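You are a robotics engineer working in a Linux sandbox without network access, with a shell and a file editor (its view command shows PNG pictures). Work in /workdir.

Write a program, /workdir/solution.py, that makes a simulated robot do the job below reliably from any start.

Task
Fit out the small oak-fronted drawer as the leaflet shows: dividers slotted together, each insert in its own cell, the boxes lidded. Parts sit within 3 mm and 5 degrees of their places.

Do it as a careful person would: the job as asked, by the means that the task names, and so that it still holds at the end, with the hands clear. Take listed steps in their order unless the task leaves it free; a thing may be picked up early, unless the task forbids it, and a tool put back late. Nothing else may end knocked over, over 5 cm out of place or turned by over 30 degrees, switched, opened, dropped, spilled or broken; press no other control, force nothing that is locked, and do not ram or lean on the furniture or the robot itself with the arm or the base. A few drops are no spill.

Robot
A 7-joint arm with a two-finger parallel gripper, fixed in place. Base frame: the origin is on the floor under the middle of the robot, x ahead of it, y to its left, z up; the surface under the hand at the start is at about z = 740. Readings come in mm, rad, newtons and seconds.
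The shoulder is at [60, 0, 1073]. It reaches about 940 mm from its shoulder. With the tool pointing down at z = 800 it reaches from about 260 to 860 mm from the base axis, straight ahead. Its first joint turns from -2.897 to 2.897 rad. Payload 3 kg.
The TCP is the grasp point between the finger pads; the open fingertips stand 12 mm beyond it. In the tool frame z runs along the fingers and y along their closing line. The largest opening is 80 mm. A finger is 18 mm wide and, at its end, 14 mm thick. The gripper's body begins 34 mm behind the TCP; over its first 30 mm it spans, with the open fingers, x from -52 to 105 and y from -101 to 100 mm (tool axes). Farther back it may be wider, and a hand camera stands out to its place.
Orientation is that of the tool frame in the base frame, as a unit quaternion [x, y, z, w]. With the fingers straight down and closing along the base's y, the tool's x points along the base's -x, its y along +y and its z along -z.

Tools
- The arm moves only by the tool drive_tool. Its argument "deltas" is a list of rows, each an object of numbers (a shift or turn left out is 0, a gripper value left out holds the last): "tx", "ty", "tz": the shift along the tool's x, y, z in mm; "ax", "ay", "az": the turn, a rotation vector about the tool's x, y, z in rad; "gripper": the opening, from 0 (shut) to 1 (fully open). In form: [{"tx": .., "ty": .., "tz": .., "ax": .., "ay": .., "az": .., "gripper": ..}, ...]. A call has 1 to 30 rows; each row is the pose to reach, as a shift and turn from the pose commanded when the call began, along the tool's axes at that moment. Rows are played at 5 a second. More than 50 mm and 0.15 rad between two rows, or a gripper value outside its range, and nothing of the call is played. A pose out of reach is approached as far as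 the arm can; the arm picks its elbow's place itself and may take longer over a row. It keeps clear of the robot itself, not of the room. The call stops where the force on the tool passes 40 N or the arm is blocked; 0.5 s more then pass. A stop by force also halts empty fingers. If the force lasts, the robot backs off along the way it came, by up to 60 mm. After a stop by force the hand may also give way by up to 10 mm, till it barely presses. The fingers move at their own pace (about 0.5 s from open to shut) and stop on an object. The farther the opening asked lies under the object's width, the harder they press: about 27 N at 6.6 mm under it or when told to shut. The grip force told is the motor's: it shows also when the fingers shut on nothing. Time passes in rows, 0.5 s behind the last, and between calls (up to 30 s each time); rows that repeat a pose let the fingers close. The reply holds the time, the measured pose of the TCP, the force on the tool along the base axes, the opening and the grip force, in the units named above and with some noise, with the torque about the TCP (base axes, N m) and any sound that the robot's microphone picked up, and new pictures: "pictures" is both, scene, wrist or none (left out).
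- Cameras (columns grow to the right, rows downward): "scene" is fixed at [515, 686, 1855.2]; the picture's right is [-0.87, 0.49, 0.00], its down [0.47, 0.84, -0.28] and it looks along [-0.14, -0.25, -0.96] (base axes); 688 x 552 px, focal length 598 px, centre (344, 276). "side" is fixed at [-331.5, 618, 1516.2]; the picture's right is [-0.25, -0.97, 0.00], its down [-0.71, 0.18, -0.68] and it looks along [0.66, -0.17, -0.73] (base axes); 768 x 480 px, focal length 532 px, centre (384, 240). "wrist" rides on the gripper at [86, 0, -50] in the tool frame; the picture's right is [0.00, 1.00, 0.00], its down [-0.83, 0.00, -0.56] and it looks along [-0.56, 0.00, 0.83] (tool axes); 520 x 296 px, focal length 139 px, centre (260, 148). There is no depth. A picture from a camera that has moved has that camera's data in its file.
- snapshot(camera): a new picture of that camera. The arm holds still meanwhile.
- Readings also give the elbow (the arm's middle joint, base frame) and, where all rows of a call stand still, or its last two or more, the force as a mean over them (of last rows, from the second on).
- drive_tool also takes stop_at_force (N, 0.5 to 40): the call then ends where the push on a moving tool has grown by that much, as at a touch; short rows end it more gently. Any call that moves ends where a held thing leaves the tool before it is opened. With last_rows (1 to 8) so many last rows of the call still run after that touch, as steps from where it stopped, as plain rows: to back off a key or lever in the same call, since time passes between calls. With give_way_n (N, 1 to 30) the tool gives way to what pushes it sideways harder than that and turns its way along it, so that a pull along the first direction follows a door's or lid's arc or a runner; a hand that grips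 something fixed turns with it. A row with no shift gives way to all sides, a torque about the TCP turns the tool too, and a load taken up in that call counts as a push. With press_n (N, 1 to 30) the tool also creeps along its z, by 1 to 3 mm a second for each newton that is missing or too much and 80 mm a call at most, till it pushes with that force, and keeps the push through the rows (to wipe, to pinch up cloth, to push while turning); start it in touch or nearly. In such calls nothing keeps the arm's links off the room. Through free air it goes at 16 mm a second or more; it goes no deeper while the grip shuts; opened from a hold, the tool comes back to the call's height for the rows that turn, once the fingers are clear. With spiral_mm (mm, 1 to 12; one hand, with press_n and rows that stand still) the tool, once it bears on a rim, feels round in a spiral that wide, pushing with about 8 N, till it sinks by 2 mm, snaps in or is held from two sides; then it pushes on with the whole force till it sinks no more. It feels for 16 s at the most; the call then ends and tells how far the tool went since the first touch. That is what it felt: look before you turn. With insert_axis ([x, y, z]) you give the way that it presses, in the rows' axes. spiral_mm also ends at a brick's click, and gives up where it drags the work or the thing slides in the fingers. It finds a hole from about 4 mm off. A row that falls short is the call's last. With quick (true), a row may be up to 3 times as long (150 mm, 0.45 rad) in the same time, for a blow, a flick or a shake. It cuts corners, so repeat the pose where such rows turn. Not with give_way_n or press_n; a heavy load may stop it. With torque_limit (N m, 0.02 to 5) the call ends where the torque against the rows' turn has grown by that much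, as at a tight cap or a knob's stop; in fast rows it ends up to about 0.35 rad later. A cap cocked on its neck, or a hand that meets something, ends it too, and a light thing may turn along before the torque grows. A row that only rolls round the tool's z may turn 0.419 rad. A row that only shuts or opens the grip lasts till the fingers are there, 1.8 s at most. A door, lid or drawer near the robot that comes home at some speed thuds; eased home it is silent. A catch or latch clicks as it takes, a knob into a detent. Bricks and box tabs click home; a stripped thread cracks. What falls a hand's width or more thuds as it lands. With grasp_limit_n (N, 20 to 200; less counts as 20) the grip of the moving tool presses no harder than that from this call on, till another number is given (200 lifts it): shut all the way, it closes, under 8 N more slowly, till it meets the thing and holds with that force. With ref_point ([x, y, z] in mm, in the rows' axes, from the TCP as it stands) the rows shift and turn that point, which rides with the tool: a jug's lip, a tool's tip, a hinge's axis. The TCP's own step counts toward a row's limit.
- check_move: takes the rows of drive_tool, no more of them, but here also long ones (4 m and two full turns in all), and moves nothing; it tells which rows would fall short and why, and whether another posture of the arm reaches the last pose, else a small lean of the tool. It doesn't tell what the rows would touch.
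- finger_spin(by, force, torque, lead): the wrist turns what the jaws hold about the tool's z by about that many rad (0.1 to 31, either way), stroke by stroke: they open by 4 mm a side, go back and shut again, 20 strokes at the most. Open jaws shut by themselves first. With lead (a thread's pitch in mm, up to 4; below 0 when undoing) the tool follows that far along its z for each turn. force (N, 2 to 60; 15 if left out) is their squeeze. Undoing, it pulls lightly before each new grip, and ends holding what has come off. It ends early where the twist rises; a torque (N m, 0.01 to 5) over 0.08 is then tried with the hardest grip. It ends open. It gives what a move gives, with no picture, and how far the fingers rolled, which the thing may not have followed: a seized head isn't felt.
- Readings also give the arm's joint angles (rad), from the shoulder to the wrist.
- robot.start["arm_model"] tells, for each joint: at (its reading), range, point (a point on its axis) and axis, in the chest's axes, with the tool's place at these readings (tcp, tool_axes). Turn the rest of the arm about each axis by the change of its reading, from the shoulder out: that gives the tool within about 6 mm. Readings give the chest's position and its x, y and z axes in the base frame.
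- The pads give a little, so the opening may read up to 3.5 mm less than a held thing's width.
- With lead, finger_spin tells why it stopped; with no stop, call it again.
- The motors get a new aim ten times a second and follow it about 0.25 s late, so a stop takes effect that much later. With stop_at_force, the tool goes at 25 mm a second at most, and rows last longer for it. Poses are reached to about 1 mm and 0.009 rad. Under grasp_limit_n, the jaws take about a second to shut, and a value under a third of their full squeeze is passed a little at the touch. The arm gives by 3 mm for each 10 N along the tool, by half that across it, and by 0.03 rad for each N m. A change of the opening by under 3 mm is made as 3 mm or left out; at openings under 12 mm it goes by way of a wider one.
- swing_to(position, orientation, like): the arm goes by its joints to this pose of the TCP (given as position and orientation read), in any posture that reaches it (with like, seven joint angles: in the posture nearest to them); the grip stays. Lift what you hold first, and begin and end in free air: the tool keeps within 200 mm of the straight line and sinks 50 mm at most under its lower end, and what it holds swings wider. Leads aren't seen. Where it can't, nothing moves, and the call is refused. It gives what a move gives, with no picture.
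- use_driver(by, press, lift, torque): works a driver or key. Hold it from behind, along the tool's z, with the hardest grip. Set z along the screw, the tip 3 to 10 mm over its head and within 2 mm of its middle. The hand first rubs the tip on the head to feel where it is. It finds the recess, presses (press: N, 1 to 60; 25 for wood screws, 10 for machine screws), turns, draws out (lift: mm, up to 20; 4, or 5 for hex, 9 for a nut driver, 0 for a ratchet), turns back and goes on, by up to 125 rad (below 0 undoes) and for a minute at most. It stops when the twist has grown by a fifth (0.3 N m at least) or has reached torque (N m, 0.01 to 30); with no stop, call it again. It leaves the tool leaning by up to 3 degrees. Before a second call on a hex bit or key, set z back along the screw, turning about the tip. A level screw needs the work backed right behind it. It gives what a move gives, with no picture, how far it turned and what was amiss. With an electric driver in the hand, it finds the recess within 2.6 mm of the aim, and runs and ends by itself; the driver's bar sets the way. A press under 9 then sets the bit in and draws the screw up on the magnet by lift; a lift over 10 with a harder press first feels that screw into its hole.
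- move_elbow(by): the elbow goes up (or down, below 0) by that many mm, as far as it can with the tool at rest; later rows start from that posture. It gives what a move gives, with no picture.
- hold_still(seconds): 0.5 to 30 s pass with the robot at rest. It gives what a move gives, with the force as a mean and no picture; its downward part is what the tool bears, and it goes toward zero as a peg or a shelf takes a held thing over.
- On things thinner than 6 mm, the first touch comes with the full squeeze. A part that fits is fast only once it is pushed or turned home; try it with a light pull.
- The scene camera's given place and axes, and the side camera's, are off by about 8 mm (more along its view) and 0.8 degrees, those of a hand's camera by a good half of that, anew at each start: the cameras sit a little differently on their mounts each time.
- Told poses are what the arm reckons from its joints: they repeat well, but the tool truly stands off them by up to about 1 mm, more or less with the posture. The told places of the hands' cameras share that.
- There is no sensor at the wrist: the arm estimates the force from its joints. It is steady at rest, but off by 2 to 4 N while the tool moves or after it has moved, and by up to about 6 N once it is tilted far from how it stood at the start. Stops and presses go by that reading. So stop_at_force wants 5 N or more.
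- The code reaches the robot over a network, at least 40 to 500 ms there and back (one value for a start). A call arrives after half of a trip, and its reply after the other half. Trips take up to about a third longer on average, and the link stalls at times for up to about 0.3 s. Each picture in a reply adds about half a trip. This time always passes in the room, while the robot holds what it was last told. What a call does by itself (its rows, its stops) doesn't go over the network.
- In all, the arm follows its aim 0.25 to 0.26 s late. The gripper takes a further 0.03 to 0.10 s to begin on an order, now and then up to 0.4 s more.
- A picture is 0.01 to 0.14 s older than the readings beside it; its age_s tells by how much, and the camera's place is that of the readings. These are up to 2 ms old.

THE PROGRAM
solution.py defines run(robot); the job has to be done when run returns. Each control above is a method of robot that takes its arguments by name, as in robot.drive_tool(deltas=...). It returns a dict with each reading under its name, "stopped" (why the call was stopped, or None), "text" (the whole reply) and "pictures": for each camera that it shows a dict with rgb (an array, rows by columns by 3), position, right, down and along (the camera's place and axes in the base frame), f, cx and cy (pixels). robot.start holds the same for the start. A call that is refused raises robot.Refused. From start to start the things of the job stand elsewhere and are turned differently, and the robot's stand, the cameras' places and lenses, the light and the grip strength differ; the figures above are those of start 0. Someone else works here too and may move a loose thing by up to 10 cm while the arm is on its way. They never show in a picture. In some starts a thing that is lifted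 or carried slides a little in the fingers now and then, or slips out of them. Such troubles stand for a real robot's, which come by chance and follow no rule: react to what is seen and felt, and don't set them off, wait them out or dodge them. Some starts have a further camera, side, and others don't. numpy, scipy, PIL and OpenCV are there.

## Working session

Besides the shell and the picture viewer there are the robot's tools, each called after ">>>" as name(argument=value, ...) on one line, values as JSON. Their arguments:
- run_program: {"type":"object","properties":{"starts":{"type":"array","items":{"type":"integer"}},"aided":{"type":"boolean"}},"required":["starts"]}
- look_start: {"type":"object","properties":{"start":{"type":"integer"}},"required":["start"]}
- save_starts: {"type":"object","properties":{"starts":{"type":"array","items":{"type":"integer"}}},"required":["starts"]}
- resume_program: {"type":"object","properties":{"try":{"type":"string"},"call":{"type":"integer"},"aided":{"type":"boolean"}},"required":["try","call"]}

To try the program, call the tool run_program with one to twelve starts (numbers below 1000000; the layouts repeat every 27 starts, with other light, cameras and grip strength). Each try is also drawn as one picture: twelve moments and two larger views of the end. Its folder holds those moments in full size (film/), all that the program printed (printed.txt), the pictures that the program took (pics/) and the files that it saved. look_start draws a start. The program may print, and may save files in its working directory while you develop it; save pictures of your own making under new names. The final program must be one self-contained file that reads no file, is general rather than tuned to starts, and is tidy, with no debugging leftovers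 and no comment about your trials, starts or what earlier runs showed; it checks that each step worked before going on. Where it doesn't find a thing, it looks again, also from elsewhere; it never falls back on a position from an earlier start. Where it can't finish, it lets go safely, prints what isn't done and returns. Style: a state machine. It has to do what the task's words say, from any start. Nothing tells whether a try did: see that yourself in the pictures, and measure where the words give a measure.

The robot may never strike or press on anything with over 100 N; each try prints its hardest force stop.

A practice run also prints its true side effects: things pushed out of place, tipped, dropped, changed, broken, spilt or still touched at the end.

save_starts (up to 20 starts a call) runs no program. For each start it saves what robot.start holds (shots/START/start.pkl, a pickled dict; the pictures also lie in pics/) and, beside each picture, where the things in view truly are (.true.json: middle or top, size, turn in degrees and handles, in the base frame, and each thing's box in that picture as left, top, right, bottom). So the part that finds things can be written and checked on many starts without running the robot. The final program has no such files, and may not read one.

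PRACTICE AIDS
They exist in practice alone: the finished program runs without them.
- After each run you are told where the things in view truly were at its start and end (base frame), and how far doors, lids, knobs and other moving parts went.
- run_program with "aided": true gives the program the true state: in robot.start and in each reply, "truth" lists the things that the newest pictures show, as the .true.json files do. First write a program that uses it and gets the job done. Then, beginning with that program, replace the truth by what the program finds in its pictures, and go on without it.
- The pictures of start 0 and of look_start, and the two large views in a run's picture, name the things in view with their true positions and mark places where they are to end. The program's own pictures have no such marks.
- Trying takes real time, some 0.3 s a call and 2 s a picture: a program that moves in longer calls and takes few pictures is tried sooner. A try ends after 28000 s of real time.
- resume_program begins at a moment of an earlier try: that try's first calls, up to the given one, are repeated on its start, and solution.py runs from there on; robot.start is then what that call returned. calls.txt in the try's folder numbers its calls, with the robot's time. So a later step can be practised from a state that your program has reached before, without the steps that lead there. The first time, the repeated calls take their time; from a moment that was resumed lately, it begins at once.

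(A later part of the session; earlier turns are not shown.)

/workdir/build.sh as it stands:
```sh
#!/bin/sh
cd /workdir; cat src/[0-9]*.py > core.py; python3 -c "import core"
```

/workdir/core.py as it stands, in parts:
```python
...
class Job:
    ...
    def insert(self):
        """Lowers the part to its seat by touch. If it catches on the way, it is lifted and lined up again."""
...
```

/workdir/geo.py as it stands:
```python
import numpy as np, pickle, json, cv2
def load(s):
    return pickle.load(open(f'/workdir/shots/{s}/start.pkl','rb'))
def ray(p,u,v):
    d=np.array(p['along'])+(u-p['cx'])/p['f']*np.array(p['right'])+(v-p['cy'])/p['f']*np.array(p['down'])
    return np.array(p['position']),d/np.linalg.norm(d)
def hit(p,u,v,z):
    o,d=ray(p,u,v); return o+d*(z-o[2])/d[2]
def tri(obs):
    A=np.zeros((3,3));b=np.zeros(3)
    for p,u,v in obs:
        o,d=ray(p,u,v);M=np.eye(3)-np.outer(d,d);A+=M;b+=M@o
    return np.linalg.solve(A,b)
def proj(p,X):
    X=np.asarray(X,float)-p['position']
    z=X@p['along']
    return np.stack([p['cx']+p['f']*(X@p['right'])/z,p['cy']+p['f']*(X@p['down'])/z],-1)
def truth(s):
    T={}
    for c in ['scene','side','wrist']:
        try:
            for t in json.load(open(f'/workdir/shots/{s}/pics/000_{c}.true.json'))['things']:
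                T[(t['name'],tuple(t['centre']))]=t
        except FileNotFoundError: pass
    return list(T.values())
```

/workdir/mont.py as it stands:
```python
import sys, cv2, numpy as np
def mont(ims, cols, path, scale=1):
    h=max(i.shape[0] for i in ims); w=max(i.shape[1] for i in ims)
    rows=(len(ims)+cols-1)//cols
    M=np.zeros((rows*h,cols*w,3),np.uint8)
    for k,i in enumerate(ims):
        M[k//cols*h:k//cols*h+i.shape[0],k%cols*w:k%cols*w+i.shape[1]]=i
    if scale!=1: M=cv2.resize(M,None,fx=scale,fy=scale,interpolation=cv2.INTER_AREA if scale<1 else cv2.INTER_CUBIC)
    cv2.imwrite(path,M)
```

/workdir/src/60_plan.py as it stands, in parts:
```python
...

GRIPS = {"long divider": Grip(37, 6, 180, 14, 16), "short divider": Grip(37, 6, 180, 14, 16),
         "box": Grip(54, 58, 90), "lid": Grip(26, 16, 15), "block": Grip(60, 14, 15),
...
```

```bash
cd /workdir && cat src/70_job.py; cat devlog.py devrun.py dev.py
```

```text
# ---------------------------------------------------------------------- job

# Where to look for loose parts, in the drawer's frame: x, y and the hand's yaw against its bearing.
SURVEY = [(0, 60, 0), (-300, 0, 0), (270, -70, 0), (300, 200, 0), (480, 20, 0)]
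SEARCH = [(0, -150, 0), (60, 170, 80), (350, 330, -50), (450, -80, 80), (-250, 100, 70), (280, 60, 100)]
TRIES = 7


class Stuck(Exception):
    """The job cannot go on."""


class Job:
    """A state machine: each state is a method that returns the next state."""

    def __init__(self, robot):
        self.arm = Arm(robot)
        self.slots = leaflet_steps()
        self.fixed, self.loose = [], []  # the drawer and the leaflet; parts not yet in place
        self.slot = self.part = self.plan = self.goal = None
        self.held = None  # the part's pose in the camera's frame while it is in the fingers
        self.misses = 0

    def run(self):
        state = self.find_drawer
        while state:
            dbg("STATE", state.__name__, self.arm.reply["t"], "call", len(getattr(self.arm.robot, "log", [0])) - 1)  #DEV
            try:
                state = state()
            except (Stuck, self.arm.robot.Refused) as trouble:
                print("Cannot go on:", trouble)
                state = self.finish if state != self.finish else None
        left = [str(slot) for slot in self.slots if not slot.part]
        print("Not done: " + "; ".join(left) if left else "The drawer is fitted out.")

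    # ---- what is known

    @property
    def drawer(self):
        return self.fixed[0]

    @property
    def placed(self):
        return [slot.part for slot in self.slots if slot.part]

    @property
    def scene(self):
        return self.fixed + self.placed + self.loose

    def others(self, part):
        return [body for body in self.scene if body is not part]

    def missing(self, kind):
        return sum(slot.kind == kind for slot in self.slots) - sum(body.kind == kind for body in self.scene)

    # ---- moving and looking

    def travel(self, target, **options):
        """Goes up, across and down to a pose, around the leaflet. False if it did not get there."""
        arm = self.arm
        load = corners(hand_boxes(80))
        if self.held is not None:
            load = np.vstack([load, place(arm.camera @ self.held, corners(self.part.shape.boxes))])

        def raised(pose):
            return shift(z=max(CARRY_HEIGHT - place(pose, load)[:, 2].min(), 0)) @ pose

        start, end = raised(arm.pose), raised(target)
        routes = [[start, end]]
        for radius in (600, 500, 400):
            drawn_in = [frame(SHOULDER * (1, 1, 0), pose[:3, :3]) for pose in (start, end)]
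            for via, pose in zip(drawn_in, (start, end)):
                out = (pose[:3, 3] - SHOULDER) * (1, 1, 0)
                via[:3, 3] += out * min(radius / np.linalg.norm(out), 1) + (0, 0, pose[2, 3])
            routes.append([start, *drawn_in, end])
        board = hull_of(self.fixed[1:]) if self.fixed[1:] else np.zeros((0, 3))

        def room(route):
            poses = [pose for a, b in zip(route, route[1:]) for pose in between(a, b)]
            if not all(reachable(pose, spare=0) for pose in poses[:-1]):
                return -100.0
            rooms = [clearance(pose, 80, board, 20.0) for pose in poses]
            if self.held is not None:
                rooms += [box_distance(place(inverse(pose @ arm.camera @ self.held), board),
                                       self.part.shape.boxes).min() for pose in poses]
            return min(rooms)

        route = next((route for route in routes if room(route) >= 20), None) or max(routes, key=room)
        dbg("route", len(route), room(route))  #DEV
        return arm.move(*route, target, **options)

    def look_at(self, point, distance, yaws=(0,), **kinds):
        """A wrist view of a point of the base frame, from a clear pose. None if there is no such pose."""
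        points = hull_of(self.scene) if self.fixed else np.zeros((0, 3))
        for hand in look_poses(np.asarray(point, float), distance, yaws, **kinds):
            if clearance(hand, 80, points) >= 25 and self.travel(hand, opening=80, pictures="wrist"):
                return self.arm.view()
        return None

    def sight(self, free=()):
        """A wrist view whose pose is corrected on the drawer; the parts in `free` are fitted with it."""
        view = self.arm.view()
        scene = self.scene
        if self.held is not None:
            self.part.pose = view.pose @ self.held
        freedoms = [Freedom([view], spread(1.2, 1.2, 0.25, 0.25))] + [Freedom([body], sigma) for body, sigma in free]
        seen = fit([view], [self.drawer] + [body for body, _ in free], freedoms, scene)
        if self.held is not None:
            self.part.pose = view.pose @ self.held
        dbg("sight", support(seen), freedoms[0].step * freedoms[0].sigma * MRAD)  #DEV
        show("sight", view, seen)  #DEV
        return view

    def holding(self):
        return abs(self.arm.gap - GRIPS[self.part.kind].width + 1) < 3.2

    def look_in_hand(self):
        """Measures how the part sits in the fingers. False if it is not seen there."""
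        view, part = self.arm.view(), self.part
        round_grip = GRIPS[part.kind].yaw_step < 90
        pivot = inverse(self.arm.camera @ self.held)

        def attempt(start, sigma, reaches):
            part.pose = view.pose @ self.held @ pivot @ start @ inverse(pivot)
            seen = fit([view], [part], [Freedom([part], sigma, pivot)], reaches=reaches)
            return support(seen), inverse(view.pose) @ part.pose, seen

        steady = np.r_[0.5, 0.5, 0.5, 0.002, 0.003, 0.03 if round_grip else 0.005]
        best = attempt(np.eye(4), steady, (3, 2, 1.5, 1.5))
        slid = attempt(np.eye(4), np.r_[4, 0.5, 4, 0.002, 0.08, 0.1 if round_grip else 0.005], (6, 4, 2.5, 1.5, 1.5))
        dbg("in hand", best[0], to_step(inverse(pivot) @ inverse(self.held) @ best[1] @ pivot) * MRAD,  #DEV
            slid[0], to_step(inverse(pivot) @ inverse(self.held) @ slid[1] @ pivot) * MRAD)  #DEV
        if slid[0] > best[0] + 0.06:
            best = slid
        self.held = best[1]
        part.pose = view.pose @ self.held
        show("hand", view, best[2])  #DEV
        return best[0] > 0.3

    def seat_of(self, slot):
        """Where a slot's part is to stand: on its box, or midway between its cell's sides as they are."""
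        seat = self.drawer.pose @ slot.pose
        if slot.kind == "lid":
            box = min((body for body in self.placed if body.kind == "box"), key=lambda b: gap_to(b.pose, seat))
            yaw = (heading(box.pose[:3, 0]) - heading(seat[:3, 0]) + 45) % 90 - 45
            return flat(*box.pose[:2, 3], seat[2, 3], heading(seat[:3, 0]) + yaw)
        for side in self.slots:
            if side.part and "divider" in side.kind and "divider" not in slot.kind:
                across = place(inverse(side.pose), slot.pose[:3, 3])[1]
                if abs(across) < PITCH:
                    there = place(inverse(side.part.pose), seat[:3, 3] + (0, 0, DIVIDER_HEIGHT))[1]
                    seat = shift(*side.part.pose[:3, 1] * (1, 1, 0) * (np.copysign(across, there) - there) / 2) @ seat
        return seat

    def settle(self, target):
        """Repeats a pose until the held part's lower corners are truly over where that pose has them."""
        arm = self.arm
        points = corners(self.part.shape.boxes)
        points = place(arm.camera @ self.held, points[points[:, 2] < 0.1])
        for k in range(12):
            error = np.abs((place(arm.pose, points) - place(target, points)) @ self.drawer.pose[:3, :2]).max()
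            if error < 0.35 + 0.04 * k or not arm.play([target] * 2):
                break
        dbg("settle", k, error)  #DEV

    def lower(self, depth, force=6.0):
        """Goes straight down until something bears the hand. Returns how much of the depth is left."""
        arm = self.arm
        floor = arm.pose[2, 3] - depth
        for _ in range(4):
            before = arm.pose[2, 3]
            steps = np.linspace(0, floor - before, 2 + int(abs(floor - before) / 5))[1:]
            if arm.play([shift(z=z) @ arm.pose for z in (*steps, steps[-1])], stop_at_force=force):
                break
            dbg("lower", arm.pose[2, 3] - floor, arm.force, arm.stopped[:60])  #DEV
            if before - arm.pose[2, 3] < 1.5 or arm.pose[2, 3] - floor < 3:
                break
        return arm.pose[2, 3] - floor

    # ---- states

    def find_drawer(self):
        """Finds the drawer in any picture, then makes sure of it from above."""
        arm = self.arm
        for away in (None, 0, 60, -60, 110):
            if away is not None:
                point = place(turn("z", away), (450, 0, TABLE + 320))
                self.travel(hand_pose(point, away), pictures="both")
            found = [body for camera in list(arm.reply["pictures"])
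                     for body in find(DRAWER, [arm.view(camera)], [], (300, 0), 900, cell=6, count=6, enough=0.3)]
            if not found:
                continue
            centre = max(found, key=lambda body: body.score).pose[:3, 3]
            view = self.look_at(centre, 400)
            self.fixed = find(DRAWER, [view], [], centre, 120, cell=4, count=6, enough=0.5) if view else []
            if self.fixed:
                behind = place(self.drawer.pose, (0, 200, 0))
                self.fixed += find(LEAFLET, [view], self.fixed, behind, 220, cell=5)
                dbg("drawer", [(b.kind, b.score, to_step(b.pose)) for b in self.fixed])  #DEV
                return self.calibrate
        raise Stuck("the drawer was not found")

    def calibrate(self):
        """Finds how the wrist camera sits on its mount, from views of the drawer from all round."""
        arm, centre = self.arm, place(self.drawer.pose, (0, 0, 35))
        views = [self.look_at(centre, 190, [yaw], tilts=(-12, 0, 12)) for yaw in (-70, 10, 90, 165)]
        views = [view for view in views if view]
        if len(views) < 3:
            raise Stuck("the drawer cannot be seen from enough sides")
        for reaches, slack in (((8, 6, 4, 3), []), ((4, 2.5, 1.5, 1.5), views)):
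            mount = Freedom(views, spread(4, 4, 0.6, 0.6))
            seen = fit(views, [self.drawer], [mount, Freedom([self.drawer], ON_TABLE)]
                       + [Freedom([view], CAMERA_SLACK) for view in slack], reaches=reaches)
            arm.mount = arm.mount @ from_step(mount.step * mount.sigma)
        dbg("mount", to_step(arm.mount) * MRAD, support(seen), to_step(self.drawer.pose) * MRAD)  #DEV
        if support(seen) < 0.5:
            raise Stuck("the drawer does not look as expected")
        return self.survey

    def survey(self):
        """Finds the leaflet and all parts that are not in place, looking from more places while any is missing."""
        self.loose, views = [], []
        for spots in (SURVEY, SEARCH[:3], SEARCH[3:]):
            for x, y, yaw in spots:
                view = self.look_at(place(self.drawer.pose, (x, y, 0)), 330, (yaw, yaw + 40, yaw - 40))
                views += [view] if view else []
            behind = place(self.drawer.pose, (0, 200, 0))
            self.fixed[1:] = find(LEAFLET, views, self.fixed[:1], behind, 220, cell=5) or self.fixed[1:]
            for kind, shape in SHAPES.items():
                if self.missing(kind) and "divider" in kind:
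                    rack = place(self.drawer.pose, (-330, 0, 0))
                    self.loose += find(shape, views, self.scene, rack, 180, self.missing(kind), TABLE + 6, 2.5)
                elif self.missing(kind):
                    middle = place(self.drawer.pose, (150, 100, 0))
                    self.loose += find(shape, views, self.scene, middle, 520, self.missing(kind), enough=0.4)
            dbg("survey", len(views), [(b.kind, round(b.score, 2), b.pose[:2, 3].round()) for b in self.loose])  #DEV
            if self.fixed[1:] and not any(self.missing(kind) for kind in SHAPES):
                break
        return self.choose

    def choose(self):
        """Takes up the leaflet's next step, with the part that is easiest to get."""
        self.slot = next((slot for slot in self.slots if not slot.part), None)
        if not self.slot:
            return self.inspect
        self.slot.tries += 1
        if self.slot.tries > TRIES:
            raise Stuck(f"the {self.slot} would not go in")
        parts = [body for body in self.loose if body.kind == self.slot.kind]
        if not parts:
            return self.survey
        self.goal = self.seat_of(self.slot)
        plans = [(plan_move(part, self.goal, self.others(part)), part) for part in parts]
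        plans = [pair for pair in plans if pair[0]]
        if not plans:
            raise Stuck(f"no clear way to the {self.slot}")
        self.plan, self.part = min(plans, key=lambda pair: pair[0].cost + gap_to(pair[1].pose, self.goal) / 500)
        dbg("plan", self.slot, self.part.pose[:3, 3], self.plan[1:], "tilt", 180 - lean(self.plan.grasp))  #DEV
        return self.approach

    def approach(self):
        """Goes above the part and looks at it and its neighbours again, as they may have been moved."""
        arm, part = self.arm, self.part
        if not self.travel(shift(z=75) @ part.pose @ self.plan.grasp, opening=80, pictures="wrist"):
            return self.survey
        view, scene, moved = arm.view(), self.scene, False
        for body in sorted(self.loose, key=lambda body: gap_to(body.pose, part.pose)):
            before = body.pose
            in_sight = view.sees(place(before, body.shape.edges[:, :3]), scene).mean()
            if body is not part and (gap_to(before, part.pose) > 220 or in_sight < 0.3):
                continue
            score = refine(body, [view], scene, spread(3, 0, 0, 3), (6, 4, 2.5, 1.5), loose=False)
            dbg("approach", body.kind, round(score, 2), round(in_sight, 2), to_step(inverse(before) @ body.pose))  #DEV
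            if score < (0.4 if body is part else 0.25):
                show("moved", view, [Edges(view, body, scene).measure(2)])  #DEV
                found = find(body.shape, [view], self.others(body), before[:3, 3], 130, foot=before[2, 3])
                if not found:
                    return self.survey
                body.pose = found[0].pose
            moved |= gap_to(before, body.pose) > 6
        return self.choose if moved else self.grasp

    def grasp(self):
        """Lowers the open fingers round the part, makes sure that it is there, and takes it."""
        arm, part = self.arm, self.part
        hand = part.pose @ self.plan.grasp
        arm.move(shift(z=40) @ hand, opening=self.plan.opening)
        arm.move(shift(z=25) @ hand)
        if self.lower(25 + (arm.pose[2, 3] - hand[2, 3] - 25), force=8) > 3:
            return self.back_off
        for _ in range(3):
            view = arm.view()
            score = refine(part, [view], self.scene, spread(2, 0.7, 0, 2), (6, 4, 2.5, 1.5), loose=False)
            show("grasp", view, [Edges(view, part, self.scene).measure(1.5)])  #DEV
            error = to_step(inverse(view.pose @ view.hand_in_camera) @ part.pose @ self.plan.grasp)
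            dbg("grasp", score, error * MRAD)  #DEV
            if score < 0.3:
                return self.back_off
            if np.abs(error[:3]).max() < 1.5:
                break
            arm.move(arm.pose @ shift(*error[:3]))
        in_hand = view.hand_in_camera
        self.held = in_hand @ shift(y=-error[1]) @ inverse(in_hand) @ inverse(view.pose) @ part.pose
        if GRIPS[part.kind].yaw_step >= 90:
            self.held = in_hand @ from_step(error * (1, 0, 1, 0, 1, 0)) @ inverse(self.plan.grasp)
        arm.grip(0)
        dbg("gap", arm.gap, arm.force, arm.reply["grip_force"])  #DEV
        if not self.holding():
            return self.back_off
        self.misses = 0
        return self.carry

    def back_off(self):
        """Lets go, rises, and looks at everything anew."""
        self.held = None
        self.arm.grip(min(max(self.arm.gap + 12, self.plan.opening), 80))
        self.arm.move(shift(z=80) @ self.arm.pose, step=20)
        return self.survey

    def hover_pose(self, height):
        """The hand's pose that has the held part over its seat, at a height over the drawer's walls."""
        seat = self.seat_of(self.slot) @ turn("z", self.plan.twist)
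        over = shift(z=TABLE + WALL_TOP + height - seat[2, 3]) @ seat
        if not self.part.shape.period:
            over = over @ turn("z", heading((inverse(over) @ self.part.pose)[:3, 0]) if self.aligned else 0)
        return over @ inverse(self.part.pose) @ self.arm.pose

    def carry(self):
        """Lifts the part and brings it over its place."""
        arm = self.arm
        self.part.pose = arm.pose @ arm.camera @ self.held
        self.aligned = False
        target = self.hover_pose(32)
        if not (arm.move(shift(z=24) @ arm.pose, step=8) and self.travel(target, step=30, pictures="wrist")):
            dbg("carry stopped", arm.stopped, arm.gap)  #DEV
            return self.carry if self.holding() and self.slip_count() else self.back_off
        return self.align

    def slip_count(self):
        self.misses += 1
        return self.misses < 4

    def align(self):
        """Measures the part in the hand and the drawer in the same picture, and lines them up."""
        arm = self.arm
        self.aligned = True
        free = [(body, np.r_[0.4, 0.4, 0.1, 0.008, 0, 0.003]) for body in self.placed if "divider" in body.kind]
        if self.slot.kind == "lid":
            free += [(body, spread(0.6, 0, 0, 1)) for body in self.placed if body.kind == "box"]
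        for _ in range(4):
            if not self.holding() or not self.look_in_hand():
                return self.back_off
            self.sight(free)
            target = self.hover_pose(5)
            far = gap_to(target, arm.pose) > 3
            dbg("align", to_step(inverse(arm.pose) @ target) * MRAD)  #DEV
            if not far:
                break
            arm.move(shift(z=max(arm.pose[2, 3] - target[2, 3], 0)) @ target, target, step=15, pictures="wrist")
        offsets = [(0, 0), (0, 0), (0, 0.8), (0, -0.8), (0.8, 0), (-0.8, 0)]
        self.settle(shift(*self.part.pose[:3, :2] @ offsets[self.misses]) @ target)
        return self.insert

    def insert(self):
        """Lowers the part to its seat by touch. If it catches on the way, it is lifted and lined up again."""
        arm, top = self.arm, self.arm.pose
        depth = WALL_TOP + 5 - self.slot.pose[2, 3] - self.plan.drop
        press = 0 if self.plan.drop else 2
        left = self.lower(depth + press) - press
        dbg("insert", left, arm.force, arm.gap)  #DEV
        if left < 2.5:
            return self.release
        if not self.holding():
            return self.back_off
        self.misses += 1
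        arm.move(top, step=10, pictures="wrist")
        if self.misses > 5:
            raise Stuck(f"the {self.slot} catches on its way in")
        return self.align

    def release(self):
        """Lets go, rises, and checks in a picture that the part sits in its place."""
        arm, part, slot = self.arm, self.part, self.slot
        seat = self.seat_of(slot)
        part.pose = seat @ turn("z", self.plan.twist)
        arm.grip(GRIPS[part.kind].width + 8)
        self.held = None
        arm.move(shift(z=30) @ arm.pose, step=10)
        arm.move(shift(z=45) @ arm.pose, opening=80, pictures="wrist")
        view = self.sight([(part, spread(1.5, 2, 2, 2))])
        error = to_step(inverse(seat @ turn("z", self.plan.twist)) @ part.pose)
        score = likeness(part, [view], self.scene)
        dbg("release", score, error * MRAD)  #DEV
        if np.linalg.norm(error[:3]) < 2.8 and lean(part.pose) < 3:
            part.pose = flat(*part.pose[:2, 3], seat[2, 3], heading(part.pose[:3, 0]))
            self.loose.remove(part)
            slot.part = part
            print(f"Placed the {slot}.")
            return self.choose
        raise Stuck(f"the {slot} is not seated")

    def inspect(self):
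        return self.finish

    def finish(self):
        """Leaves the hand clear of everything."""
        self.arm.move(shift(z=max(TABLE + 230 - self.arm.pose[2, 3], 0)) @ self.arm.pose)
        return None


def run(robot):
    Job(robot).run()
import numpy as np, cv2, os
np.set_printoptions(precision=2,suppress=True,linewidth=200,legacy='1.25')
MRAD=np.array([1,1,1,1e3,1e3,1e3]); N=[0]; ON=[False]
def dbg(*a):
    if ON[0]:
        with open('dbg.txt','a') as f: print(*[round(float(x),2) if isinstance(x,(float,np.floating)) else x for x in a],file=f)
def show(tag,v,seen,k=2):
    if not ON[0]: return
    im=cv2.resize(v.rgb[...,::-1].copy(),None,fx=k,fy=k,interpolation=cv2.INTER_CUBIC)
    for e in seen:
        if e.view is not v or not len(e.points): continue
        for a,m,c in zip(e.pixels(e.points),e.misses(),e.contrast):
            cv2.circle(im,tuple(np.clip((a+.5)*k-.5,-9,9999).round().astype(int).tolist()),1,(255,128,0) if c<.04 else (0,255,0) if abs(m)<.6 else (0,0,255),-1)
    N[0]+=1; cv2.imwrite(f'ov{N[0]:03d}_{tag}.jpg',im[::-1,::-1]); dbg('  pic',N[0])
import pickle, time, traceback, devlog, core
class Rec:
    def __init__(s,r): s.r=r; s.start=r.start; s.Refused=r.Refused; s.log=[('start',{},dict(r.start))]
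    def __getattr__(s,n):
        def f(**k):
            out=getattr(s.r,n)(**k); s.log.append((n,k,dict(out)))
            if out.get('stopped') and 'as much as was asked' not in out['stopped'] or 'out of reach' in out.get('text','') or 'sound' in out.get('text',''): devlog.dbg('!! call',len(s.log)-1,out['stopped'],[l for l in out['text'].split('\n') if 'reach' in l or 'sound' in l],out['position'],out['finger_gap'])
            return out
        return f
def run(robot,cls=None):
    devlog.ON[0]=True; r=Rec(robot); t=time.process_time(); core.REC=r
    old=devlog.dbg
    try: job=(cls or core.Job)(r); job.run()
    except Exception: print(traceback.format_exc()[-900:])
    finally:
        pickle.dump(r.log,open('log.pkl','wb')); print('cpu',round(time.process_time()-t),'calls',len(r.log))
import pickle, numpy as np, cv2
from core import *
from mont import mont
np.set_printoptions(precision=2,suppress=True,linewidth=200)
CAMT=frame([86.2,0,-51],Rotation.from_rotvec([-0.468,-0.468,1.520]).as_matrix())
def toolpose(l): return frame(l['position'],Rotation.from_quat(l['orientation']).as_matrix())
def wview(l,mount=None):
    m=np.eye(4) if mount is None else mount
    return View(l['pictures']['wrist'],mount,inverse(CAMT@m),l['finger_gap'])
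def overlay(v,seen,k=3,crop=None,flip=True):
    im=cv2.resize(v.rgb[...,::-1].copy(),None,fx=k,fy=k,interpolation=cv2.INTER_CUBIC); allp=[]
    for e in seen:
        if e.view is not v or not len(e.points): continue
        uv=e.pixels(e.points); allp.append(uv)
        for a,m,c in zip(uv,e.misses(),e.contrast):
            col=(255,128,0) if c<.04 else (0,255,0) if abs(m)<.5 else (0,0,255)
            cv2.circle(im,tuple(((a+.5)*k-.5).round().astype(int)),1,col,-1)
    if crop:
        c=np.vstack(allp) if allp else np.array([[260,148.]]); c=(c.min(0)+c.max(0))/2
        c=np.clip((c*k).astype(int),crop,np.array(im.shape[1::-1])-crop); im=im[c[1]-crop:c[1]+crop,c[0]-crop:c[0]+crop]
    return im[::-1,::-1] if flip else im
def kind_of(n):
    for k in SHAPES:
        if n.endswith(k): return k
def true_bodies(T):
    out=[]
    for t in T:
        k=kind_of(t['name'])
        if k: out.append(Body(SHAPES[k],flat(*t['centre'][:2],746 if 'divider' in k else 740,t['yaw'])))
    return out
def true_drawer(B):
    d=[b for b in B if 'divider' in b.kind]; c=np.mean([b.pose[:3,3] for b in d],0); y=heading(d[0].pose[:3,0])%180
    if y>170:y-=180
    return Body(DRAWER,flat(c[0],c[1],740,y-90)@shift(305,9))
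```

View /workdir/start0/pics/000_scene.png

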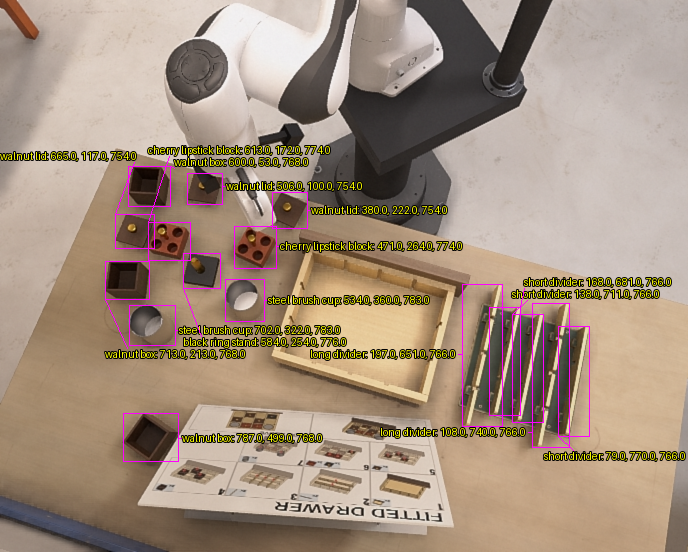

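```bash
cd /workdir && cat t9.py; cat mont.py; ls runs; ls runs/013*/ | head -30; python3 -c "
import json;T=json.load(open('shots/0/pics/000_scene.true.json')) if __import__('os').path.exists('shots/0/pics/000_scene.true.json') else None
print(T if T is None else json.dumps(T)[:3500])"; ls shots/0 shots/0/*
```

```text
from dev import *
import geo,time
for s in range(27):
    S=geo.load(s); B=true_bodies(geo.truth(s)); D=true_drawer(B)
    vs=[]
    for c in ('scene','side'):
        v=View(S['pictures'][c]); fit([v],B+[D],[Freedom([v],spread(10,10,1,1))],reaches=(10,8,6,4,3,2,1.5)); vs.append(v)
    Lf=find(LEAFLET,vs,[D],place(D.pose,(0,200,0)),220,cell=5,enough=0)
    pickle.dump((D.pose,Lf[0].pose),open(f'shots/{s}/fixed.pkl','wb'))
    t0=time.time(); slots=leaflet_steps(); loose=list(B); placed=[]; out=[]
    for sl in slots:
        goal=D.pose@sl.pose; pl=[(plan_move(p,goal,[D]+Lf+placed+[b for b in loose if b is not p]),p) for p in loose if p.kind==sl.kind]
        ok=[x for x in pl if x[0]]
        if ok: plan,p=min(ok,key=lambda x:x[0].cost+gap_to(x[1].pose,goal)/500); out.append(f"{sl.kind[:2]}{plan.cost:.0f}"+(f"t{180-lean(plan.grasp):.0f}" if lean(plan.grasp)<179 else '')+(f"d{plan.drop:.0f}" if plan.drop else ''))
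        else: p=pl[0][1]; out.append(f"{sl.kind[:2]}NONE{place(inverse(D.pose),p.pose[:3,3])[:2].round()}r{np.hypot(*(p.pose[:2,3]-SHOULDER[:2])):.0f}")
        loose.remove(p); p.pose=goal; placed.append(p)
    print(s,round(Lf[0].score,2),' '.join(out),round(time.time()-t0),flush=True)
import sys, cv2, numpy as np
def mont(ims, cols, path, scale=1):
    h=max(i.shape[0] for i in ims); w=max(i.shape[1] for i in ims)
    rows=(len(ims)+cols-1)//cols
    M=np.zeros((rows*h,cols*w,3),np.uint8)
    for k,i in enumerate(ims):
        M[k//cols*h:k//cols*h+i.shape[0],k%cols*w:k%cols*w+i.shape[1]]=i
    if scale!=1: M=cv2.resize(M,None,fx=scale,fy=scale,interpolation=cv2.INTER_AREA if scale<1 else cv2.INTER_CUBIC)
    cv2.imwrite(path,M)
003_start16
004_start0
005_start0
006_start0
007_start0
007_start1
007_start10
007_start14
007_start3
007_start5
007_start8
008_start0
009_start0
010_start0
011_start0
012_start0
013_start0
calls.txt
film
film.png
log.pkl
ov.png
pics
printed.txt
solution.py
{"time_s": 0.0, "things": [{"name": "long divider", "centre": [108.0, 740.0, 766.0], "size": [265.0, 6.0, 40.0], "yaw": 45.0, "tilt": 0, "foot_top_z": [746.0, 786.0], "box": [532, 303, 569, 447]}, {"name": "long divider", "centre": [197.0, 651.0, 766.0], "size": [265.0, 6.0, 40.0], "yaw": 45.0, "tilt": 0, "foot_top_z": [746.0, 786.0], "box": [462, 284, 502, 426]}, {"name": "short divider", "centre": [79.0, 770.0, 766.0], "size": [199.0, 6.0, 40.0], "yaw": 45.0, "tilt": 0, "foot_top_z": [746.0, 786.0], "box": [558, 326, 589, 436]}, {"name": "short divider", "centre": [138.0, 711.0, 766.0], "size": [199.0, 6.0, 40.0], "yaw": 45.0, "tilt": 0, "foot_top_z": [746.0, 786.0], "box": [512, 314, 543, 422]}, {"name": "short divider", "centre": [168.0, 681.0, 766.0], "size": [199.0, 6.0, 40.0], "yaw":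 45.0, "tilt": 0, "foot_top_z": [746.0, 786.0], "box": [489, 307, 520, 415]}, {"name": "walnut box", "centre": [787.0, 499.0, 768.0], "size": [58.0, 58.0, 56.0], "yaw": 119.0, "tilt": 0, "foot_top_z": [740.0, 796.0], "box": [123, 413, 178, 461]}, {"name": "walnut lid", "centre": [380.0, 222.0, 754.0], "size": [58.0, 58.0, 28.0], "yaw": 126.0, "tilt": 0, "foot_top_z": [740.0, 768.0], "box": [272, 192, 307, 228]}, {"name": "walnut box", "centre": [600.0, 53.0, 768.0], "size": [58.0, 58.0, 56.0], "yaw": 58.0, "tilt": 0, "foot_top_z": [740.0, 796.0], "box": [128, 166, 170, 206]}, {"name": "walnut lid", "centre": [506.0, 100.0, 754.0], "size": [58.0, 58.0, 28.0], "yaw": 52.0, "tilt": 0, "foot_top_z": [740.0, 768.0], "box": [187, 173, 222, 204]}, {"name": "walnut box", "centre": [713.0, 213.0, 768.0], "size": [58.0, 58.0, 56.0], "yaw": -29.0, "tilt": 0, "foot_top_z": [740.0, 796.0], "box": [105, 261, 149, 299]}, {"name": "walnut lid", "centre": [665.0, 117.0, 754.0], "size": [58.0, 58.0, 28.0], "yaw": 46.0, "tilt": 0, "foot_top_z": [740.0, 768.0], "box": [115, 214, 154, 248]}, {"name": "steel brush cup", "centre": [534.0, 360.0, 783.0], "size": [58.0, 58.0, 86.0], "yaw": 65.0, "tilt": 0, "foot_top_z": [740.0, 826.0], "box": [225, 279, 264, 321]}, {"name": "cherry lipstick block", "centre": [471.0, 264.0, 774.0], "size": [58.0, 58.0, 68.0], "yaw": -144.0, "tilt": 0, "foot_top_z": [740.0, 808.0], "box": [234, 226, 276, 268]}, {"name": "steel brush cup", "centre": [702.0, 322.0, 783.0], "size": [58.0, 58.0, 86.0], "yaw": 51.0, "tilt": 0, "foot_top_z": [740.0, 826.0], "box": [129, 305, 175, 345]}, {"name": "cherry lipstick block", "centre": [613.0, 172.0, 774.0], "size": [58.0, 58.0, 68.0], "yaw": -42.0, "tilt": 0, "foot_top_z": [740.0, 808.0], "box": [148, 222, 190, 260]}, {"name":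 "black ring stand", "centre": [584.0, 254.0, 776.0], "size": [58.0, 58.0, 72.0], "yaw": -38.0, "tilt": 0, "foot_top_z": [740.0, 812.0], "box": [183, 253, 220, 288]}]}
shots/0/fixed.pkl
shots/0/start.pkl

shots/0:
fixed.pkl
pics
start.pkl

shots/0/pics:
000_scene.json
000_scene.png
000_scene.true.json
000_side.json
000_side.png
000_side.true.json
000_wrist.json
000_wrist.png
000_wrist.true.json
```

```bash
cd /workdir && sed -i 's/"long divider": Grip(37, 6, 180, 14, 16)/"long divider": Grip(38, 6, 180, 14, 20)/' src/60_plan.py && ./build.sh && cat > solution.py <<'E'
import sys; sys.path.insert(0,'/workdir')
from devrun import run
E
```

```text
(no output)
```

>>> run_program(starts=[1])

```text
start 1: the program ran to its end; ended at 822 s after 322 calls; force stops 0; side effects: none; picture: runs/014_start1/film.png
truly, at the start (base frame, mm): long divider middle [38.0, 670.0, 766.0], turned 45.0 degrees; long divider middle [127.0, 581.0, 766.0], turned 45.0 degrees; short divider middle [8.0, 699.0, 766.0], turned 45.0 degrees; short divider middle [67.0, 640.0, 766.0], turned 45.0 degrees; short divider middle [97.0, 610.0, 766.0], turned 45.0 degrees; walnut box middle [445.0, 250.0, 768.0], turned -54.0 degrees; walnut lid middle [505.0, 184.0, 754.0], turned 67.0 degrees; walnut box middle [571.0, -39.0, 768.0], turned -116.0 degrees; walnut lid middle [361.0, 181.0, 754.0], turned -21.0 degrees; walnut box middle [511.0, 322.0, 768.0], turned -140.0 degrees; walnut lid middle [438.0, 100.0, 754.0], turned -29.0 degrees; steel brush cup middle [655.0, 368.0, 783.0], turned -125.0 degrees; cherry lipstick block middle [790.0, 235.0, 774.0], turned -86.0 degrees; steel brush cup middle [625.0, 242.0, 783.0], turned -23.0 degrees; cherry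 lipstick block middle [549.0, 98.0, 774.0], turned 135.0 degrees; black ring stand middle [645.0, 58.0, 776.0], turned -26.0 degrees
truly, at the end (base frame, mm): long divider middle [311.0, 454.0, 768.0], turned 136.0 degrees; long divider middle [265.0, 407.0, 768.0], turned 136.0 degrees; short divider middle [335.0, 384.0, 768.0], turned -134.0 degrees; short divider middle [240.0, 477.0, 768.0], turned -134.0 degrees; short divider middle [287.0, 431.0, 768.0], turned -134.0 degrees; walnut box middle [265.0, 360.0, 776.0], turned -44.0 degrees; walnut lid middle [265.0, 360.0, 811.0], turned 136.0 degrees; walnut box middle [265.0, 454.0, 776.0], turned -44.0 degrees; walnut lid middle [359.0, 361.0, 811.0], turned -44.0 degrees; walnut box middle [359.0, 361.0, 776.0], turned -134.0 degrees; walnut lid middle [265.0, 454.0, 811.0], turned 45.0 degrees; steel brush cup middle [264.0, 547.0, 791.0], turned -73.0 degrees; cherry lipstick block middle [310.0, 501.0, 782.0], turned -44.0 degrees; steel brush cup middle [404.0, 410.0, 791.0], turned -9.0 degrees; cherry lipstick block middle [358.0, 455.0, 782.0], turned -134.0 degrees; black ring stand middle [171.0, 453.0, 784.0], turned 46.0 degrees
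Placed the long divider at (0, -33).
Placed the long divider at (0, 33).
Placed the short divider at (66, 0).
Placed the short divider at (0, 0).
Placed the short divider at (-66, 0).
Placed the box at (33, -66).
Placed the box at (99, 0).
Placed the box at (-33, 0).
Placed the lid at (33, -66).
Placed the lid at (99, 0).
Placed the lid at (-33, 0).
Placed the stand at (-99, -66).
Placed the block at (-33, 66).
Placed the block at (33, 66).
Placed the cup at (-99, 66).
Placed the cup at (99, 66).
The drawer is fitted out.
cpu 74 calls 323
```

View /workdir/runs/014_start1/film.png

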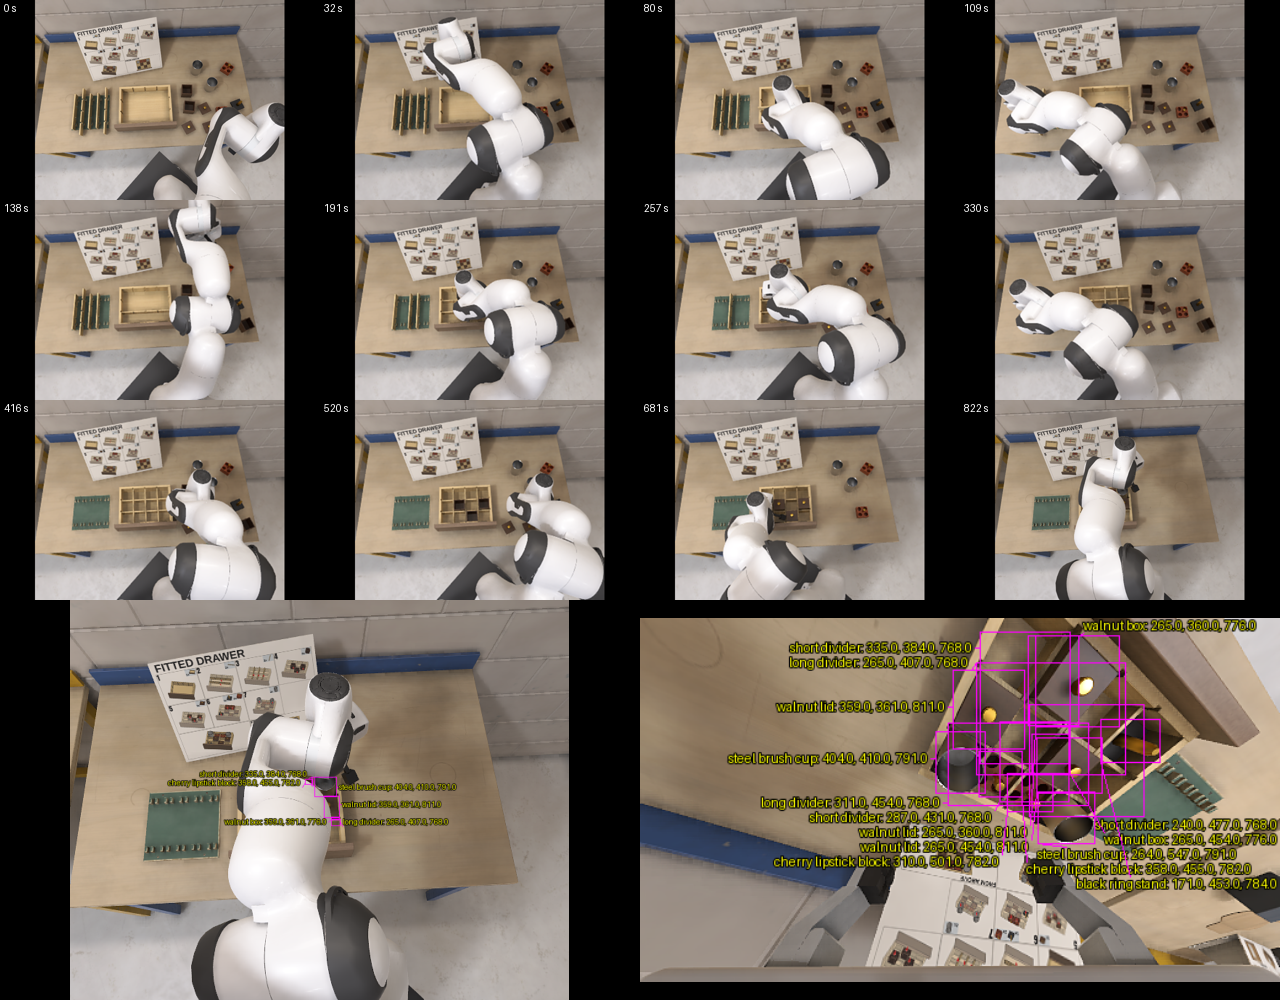

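```bash
cd /workdir && grep -v "pic " runs/014_start1/dbg.txt | cut -c1-200 | head -150
```

```text
STATE find_drawer 0.0 call 0
route 2 20.0
drawer [('drawer', 0.7594063702503037, array([289.65, 431.9 , 740.  ,   0.  ,   0.  ,  -0.79])), ('leaflet', 0.8338640022320497, array([399.15, 641.39, 740.  ,   0.  ,   0.  ,  -0.62]))]
STATE calibrate 7.2 call 1
route 2 20.0
route 2 20.0
route 2 20.0
route 2 20.0
mount [-0.85 -1.1   0.56  4.57  3.19  0.67] 0.77 [ 290.25  431.2   740.      0.      0.   -786.21]
STATE survey 24.6 call 5
route 2 20.0
route 2 20.0
route 2 20.0
route 2 20.0
route 2 20.0
survey 5 [('long divider', 0.87, array([126., 581.])), ('long divider', 0.81, array([ 37., 670.])), ('short divider', 0.82, array([ 97., 610.])), ('short divider', 0.79, array([  8., 699.])), ('short 
STATE choose 46.4 call 10
plan long divider at (0, -33) [126.18 580.88 746.  ] (18, 180, 16.5, 8.630208191122776) tilt 0.0
STATE approach 46.4 call 10
route 2 20.0
approach long divider 0.84 0.43 [-0.49 -1.01  0.    0.    0.    0.  ]
approach short divider 0.79 0.73 [ 0.37 -0.23  0.    0.    0.    0.  ]
approach short divider 0.72 0.61 [0.69 0.13 0.   0.   0.   0.  ]
approach long divider 0.73 0.52 [ 0.52 -0.91  0.    0.    0.   -0.  ]
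approach short divider 0.62 0.58 [ 0.7 -0.8  0.   0.   0.  -0. ]
STATE grasp 65.7 call 11
grasp 0.76 [-0.95 -0.04  0.53  1.8  -4.53 -0.17]
gap 5.5 [0.3 0.2 1. ] 24.9
STATE carry 74.0 call 16
route 2 20.0
STATE align 80.4 call 18
in hand 0.77 [-0.17  0.29 -0.07  0.05 -0.67 -1.32] 0.81 [-0.59  0.31  0.31  0.06 -5.12 -1.47]
sight 0.79 [ 0.01 -0.35  0.26 -0.69 -1.84 -1.47]
align [ 0.16 -0.29 26.56 -6.03 -3.69 -3.77]
in hand 0.79 [ 0.02  0.01 -0.01  0.01 -0.21 -0.37] 0.79 [-0.11  0.    0.05  0.01 -3.49 -0.26]
sight 0.77 [ 0.23 -0.1   0.21 -0.92 -2.49 -0.44]
align [ 0.29 -0.31  0.06  2.28  5.94  4.38]
settle 9 0.29
STATE insert 95.7 call 28
insert -0.1 [-0.8  0.2 -0.8] 5.5
STATE release 99.0 call 29
sight 0.8 [-0.06 -0.24  0.27 -0.2  -0.11 -0.77]
release 0.6 [ 0.65 -0.06 -1.78 -1.13 -5.46  0.61]
STATE choose 104.1 call 32
plan long divider at (0, 33) [ 38.35 669.58 746.  ] (18, 180, 0.0, 3.234872533061865) tilt 0.0
STATE approach 104.1 call 32
route 2 20.0
approach long divider 0.86 0.43 [-0.71  0.25  0.    0.    0.    0.  ]
approach short divider 0.71 0.73 [0.18 0.46 0.   0.   0.   0.  ]
approach short divider 0.8 0.73 [ 0.1  -0.05  0.    0.    0.   -0.  ]
approach short divider 0.76 0.61 [ 0.35 -0.19  0.    0.    0.   -0.  ]
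STATE grasp 108.7 call 33
grasp 0.56 [-0.58 -0.07  1.44  1.91 -0.14  0.72]
gap 5.5 [-0.4 -0.1  1.5] 25.3
STATE carry 117.1 call 38
!! call 39 stopped in row 4: the held thing left the tool; the commanded pose is now the measured one [] [28.2, 658.9, 808.1] 0.0
carry stopped stopped in row 4: the held thing left the tool; the commanded pose is now the measured one 0.0
STATE back_off 118.7 call 39
STATE survey 122.6 call 41
route 2 20.0
route 2 20.0
route 2 20.0
route 2 20.0
route 2 20.0
survey 5 [('long divider', 0.8, array([ 37., 669.])), ('short divider', 0.77, array([  8., 700.])), ('short divider', 0.77, array([ 97., 610.])), ('short divider', 0.64, array([ 68., 640.])), ('box', 
STATE choose 141.5 call 46
plan long divider at (0, 33) [ 37.45 669.39 746.  ] (18, 180, 0.0, 3.2350073003008775) tilt 0.0
STATE approach 141.5 call 46
route 2 20.0
approach long divider 0.86 0.45 [-0.18 -0.72  0.    0.    0.    0.  ]
approach short divider 0.74 0.73 [ 0.66 -0.67  0.    0.    0.    0.  ]
approach short divider 0.79 0.73 [ 0.63 -0.26  0.    0.    0.    0.  ]
approach short divider 0.73 0.61 [ 0.84 -1.08  0.    0.    0.   -0.  ]
STATE grasp 160.2 call 47
grasp 0.57 [-0.53 -0.11  0.75 -0.75  2.65 -0.56]
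gap 5.5 [ 0.8  0.5 -0.2] 24.7
STATE carry 168.0 call 52
route 2 20.0
STATE align 174.6 call 54
in hand 0.82 [ 0.02  0.31 -0.39  0.09 -1.93 -1.42] 0.81 [-0.13  0.3  -0.31  0.1  -5.44 -0.83]
sight 0.78 [ 0.49 -0.09 -0.27 -0.29 -4.54  0.36]
align [ 0.26  0.62 27.77 -0.29  1.21 -0.2 ]
in hand 0.82 [ 0.02  0.02 -0.04  0.07 -1.   -0.59] 0.82 [-0.15  0.02  0.09  0.08 -3.37 -0.45]
sight 0.79 [ 0.65  0.05 -0.2  -0.55 -2.44 -1.06]
align [-0.11  0.52 -0.52  0.55  2.75  4.04]
settle 7 0.58
STATE insert 186.8 call 62
lower 1.9 [1.2 2.4 0. ] stopped in row 15: the force on the tool changed by as much 
insert -0.1 [1.2 2.4 0. ] 5.5
STATE release 191.3 call 63
sight 0.79 [ 0.38  0.04  0.08  0.31 -1.26 -1.07]
release 0.6 [  1.62  -0.18  -1.37  -4.59 -11.25  -0.37]
STATE choose 196.5 call 66
plan short divider at (66, 0) [  9.2 699.8 746. ] (28, 180, 0.0, 2.210420037325332) tilt 0.0
STATE approach 196.5 call 66
route 2 20.0
approach short divider 0.82 0.46 [-0.14  0.13  0.    0.    0.   -0.  ]
approach short divider 0.77 0.61 [-0.37  0.09  0.    0.    0.   -0.  ]
approach short divider 0.79 0.65 [0.04 0.19 0.   0.   0.   0.  ]
STATE grasp 201.2 call 67
grasp 0.6 [ 0.2  -0.35  1.35 -6.29 -0.78  6.55]
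gap 5.5 [0.2 1.2 0.8] 25.9
STATE carry 209.0 call 72
route 2 20.0
STATE align 219.1 call 75
in hand 0.66 [ 0.22  0.07  0.25  0.02 -0.6   1.16] 0.72 [  0.2    0.08   1.41   0.   -12.44   0.63]
sight 0.81 [-0.24  0.19 -0.33  0.94  1.68  1.52]
align [-0.75 -0.17 26.77 -1.46 -0.76  6.58]
in hand 0.69 [-0.01  0.02  0.16  0.   -0.46 -0.66] 0.74 [  0.35   0.03   0.74   0.   -26.54  -0.49]
sight 0.77 [-0.52  0.1  -0.58  1.43  3.07  1.48]
align [-0.8   0.25  0.18 -0.32 -1.36 -0.42]
settle 1 0.28
STATE insert 223.1 call 77
insert -1.2 [-0.5  1.1  2.4] 5.5
STATE release 227.2 call 78
sight 0.79 [-0.06 -0.   -0.27  1.2   0.87  1.23]
release 0.85 [-0.2   0.14 -1.67 -3.61 -0.67 -0.93]
STATE choose 232.3 call 81
plan short divider at (0, 0) [ 97.94 610.46 746.  ] (18, 180, 0.0, 4.059012315453141) tilt 0.0
STATE approach 232.3 call 81
route 2 20.0
approach short divider 0.8 0.46 [ 0.25 -0.09  0.    0.    0.    0.  ]
approach short divider 0.8 0.73 [ 0.58 -0.07  0.    0.    0.    0.  ]
STATE grasp 239.6 call 82
grasp 0.6 [-0.17 -0.37  0.42  0.53  0.5   1.69]
gap 5.5 [-0.1  1.6  1.6] 24.8
STATE carry 248.2 call 87
route 2 20.0
STATE align 258.6 call 90
in hand 0.73 [ 0.24  0.12  0.19  0.01 -0.63  0.21] 0.74 [  0.16   0.12   0.31  -0.   -27.61   0.16]
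sight 0.8 [ 0.06  0.12 -0.26  1.31  0.13  0.62]
align [-0.59  0.18 26.83 -3.94  2.2   3.01]
in hand 0.75 [-0.01  0.    0.2   0.03 -0.82 -0.68] 0.75 [  0.42  -0.01   0.34   0.   -23.54  -0.04]
sight 0.75 [ 0.03 -0.18 -0.43  1.14  0.54  0.91]
align [-0.14 -0.35 -0.35  4.92  3.44 -4.24]
settle 2 0.06
STATE insert 263.7 call 93
insert -1.0 [0.9 2.2 3.1] 5.5
STATE release 267.7 call 94
sight 0.78 [-0.2   0.01 -0.31  1.21  1.65  0.76]
release 0.86 [-0.21 -0.3  -1.72  2.42  0.74 -0.66]
STATE choose 273.3 call 97
plan short divider at (-66, 0) [ 68.48 640.25 746.  ] (28, 180, 0.0, 2.0182568928790974) tilt 0.0
STATE approach 273.3 call 97
route 2 20.0
approach short divider 0.81 0.46 [-0.45  0.1   0.    0.    0.    0.  ]
STATE grasp 280.5 call 98
grasp 0.69 [-0.14  0.44  0.42 -2.75 -3.43 -6.27]
gap 5.5 [0.  0.9 1.7] 25.0
STATE carry 288.6 call 103
```

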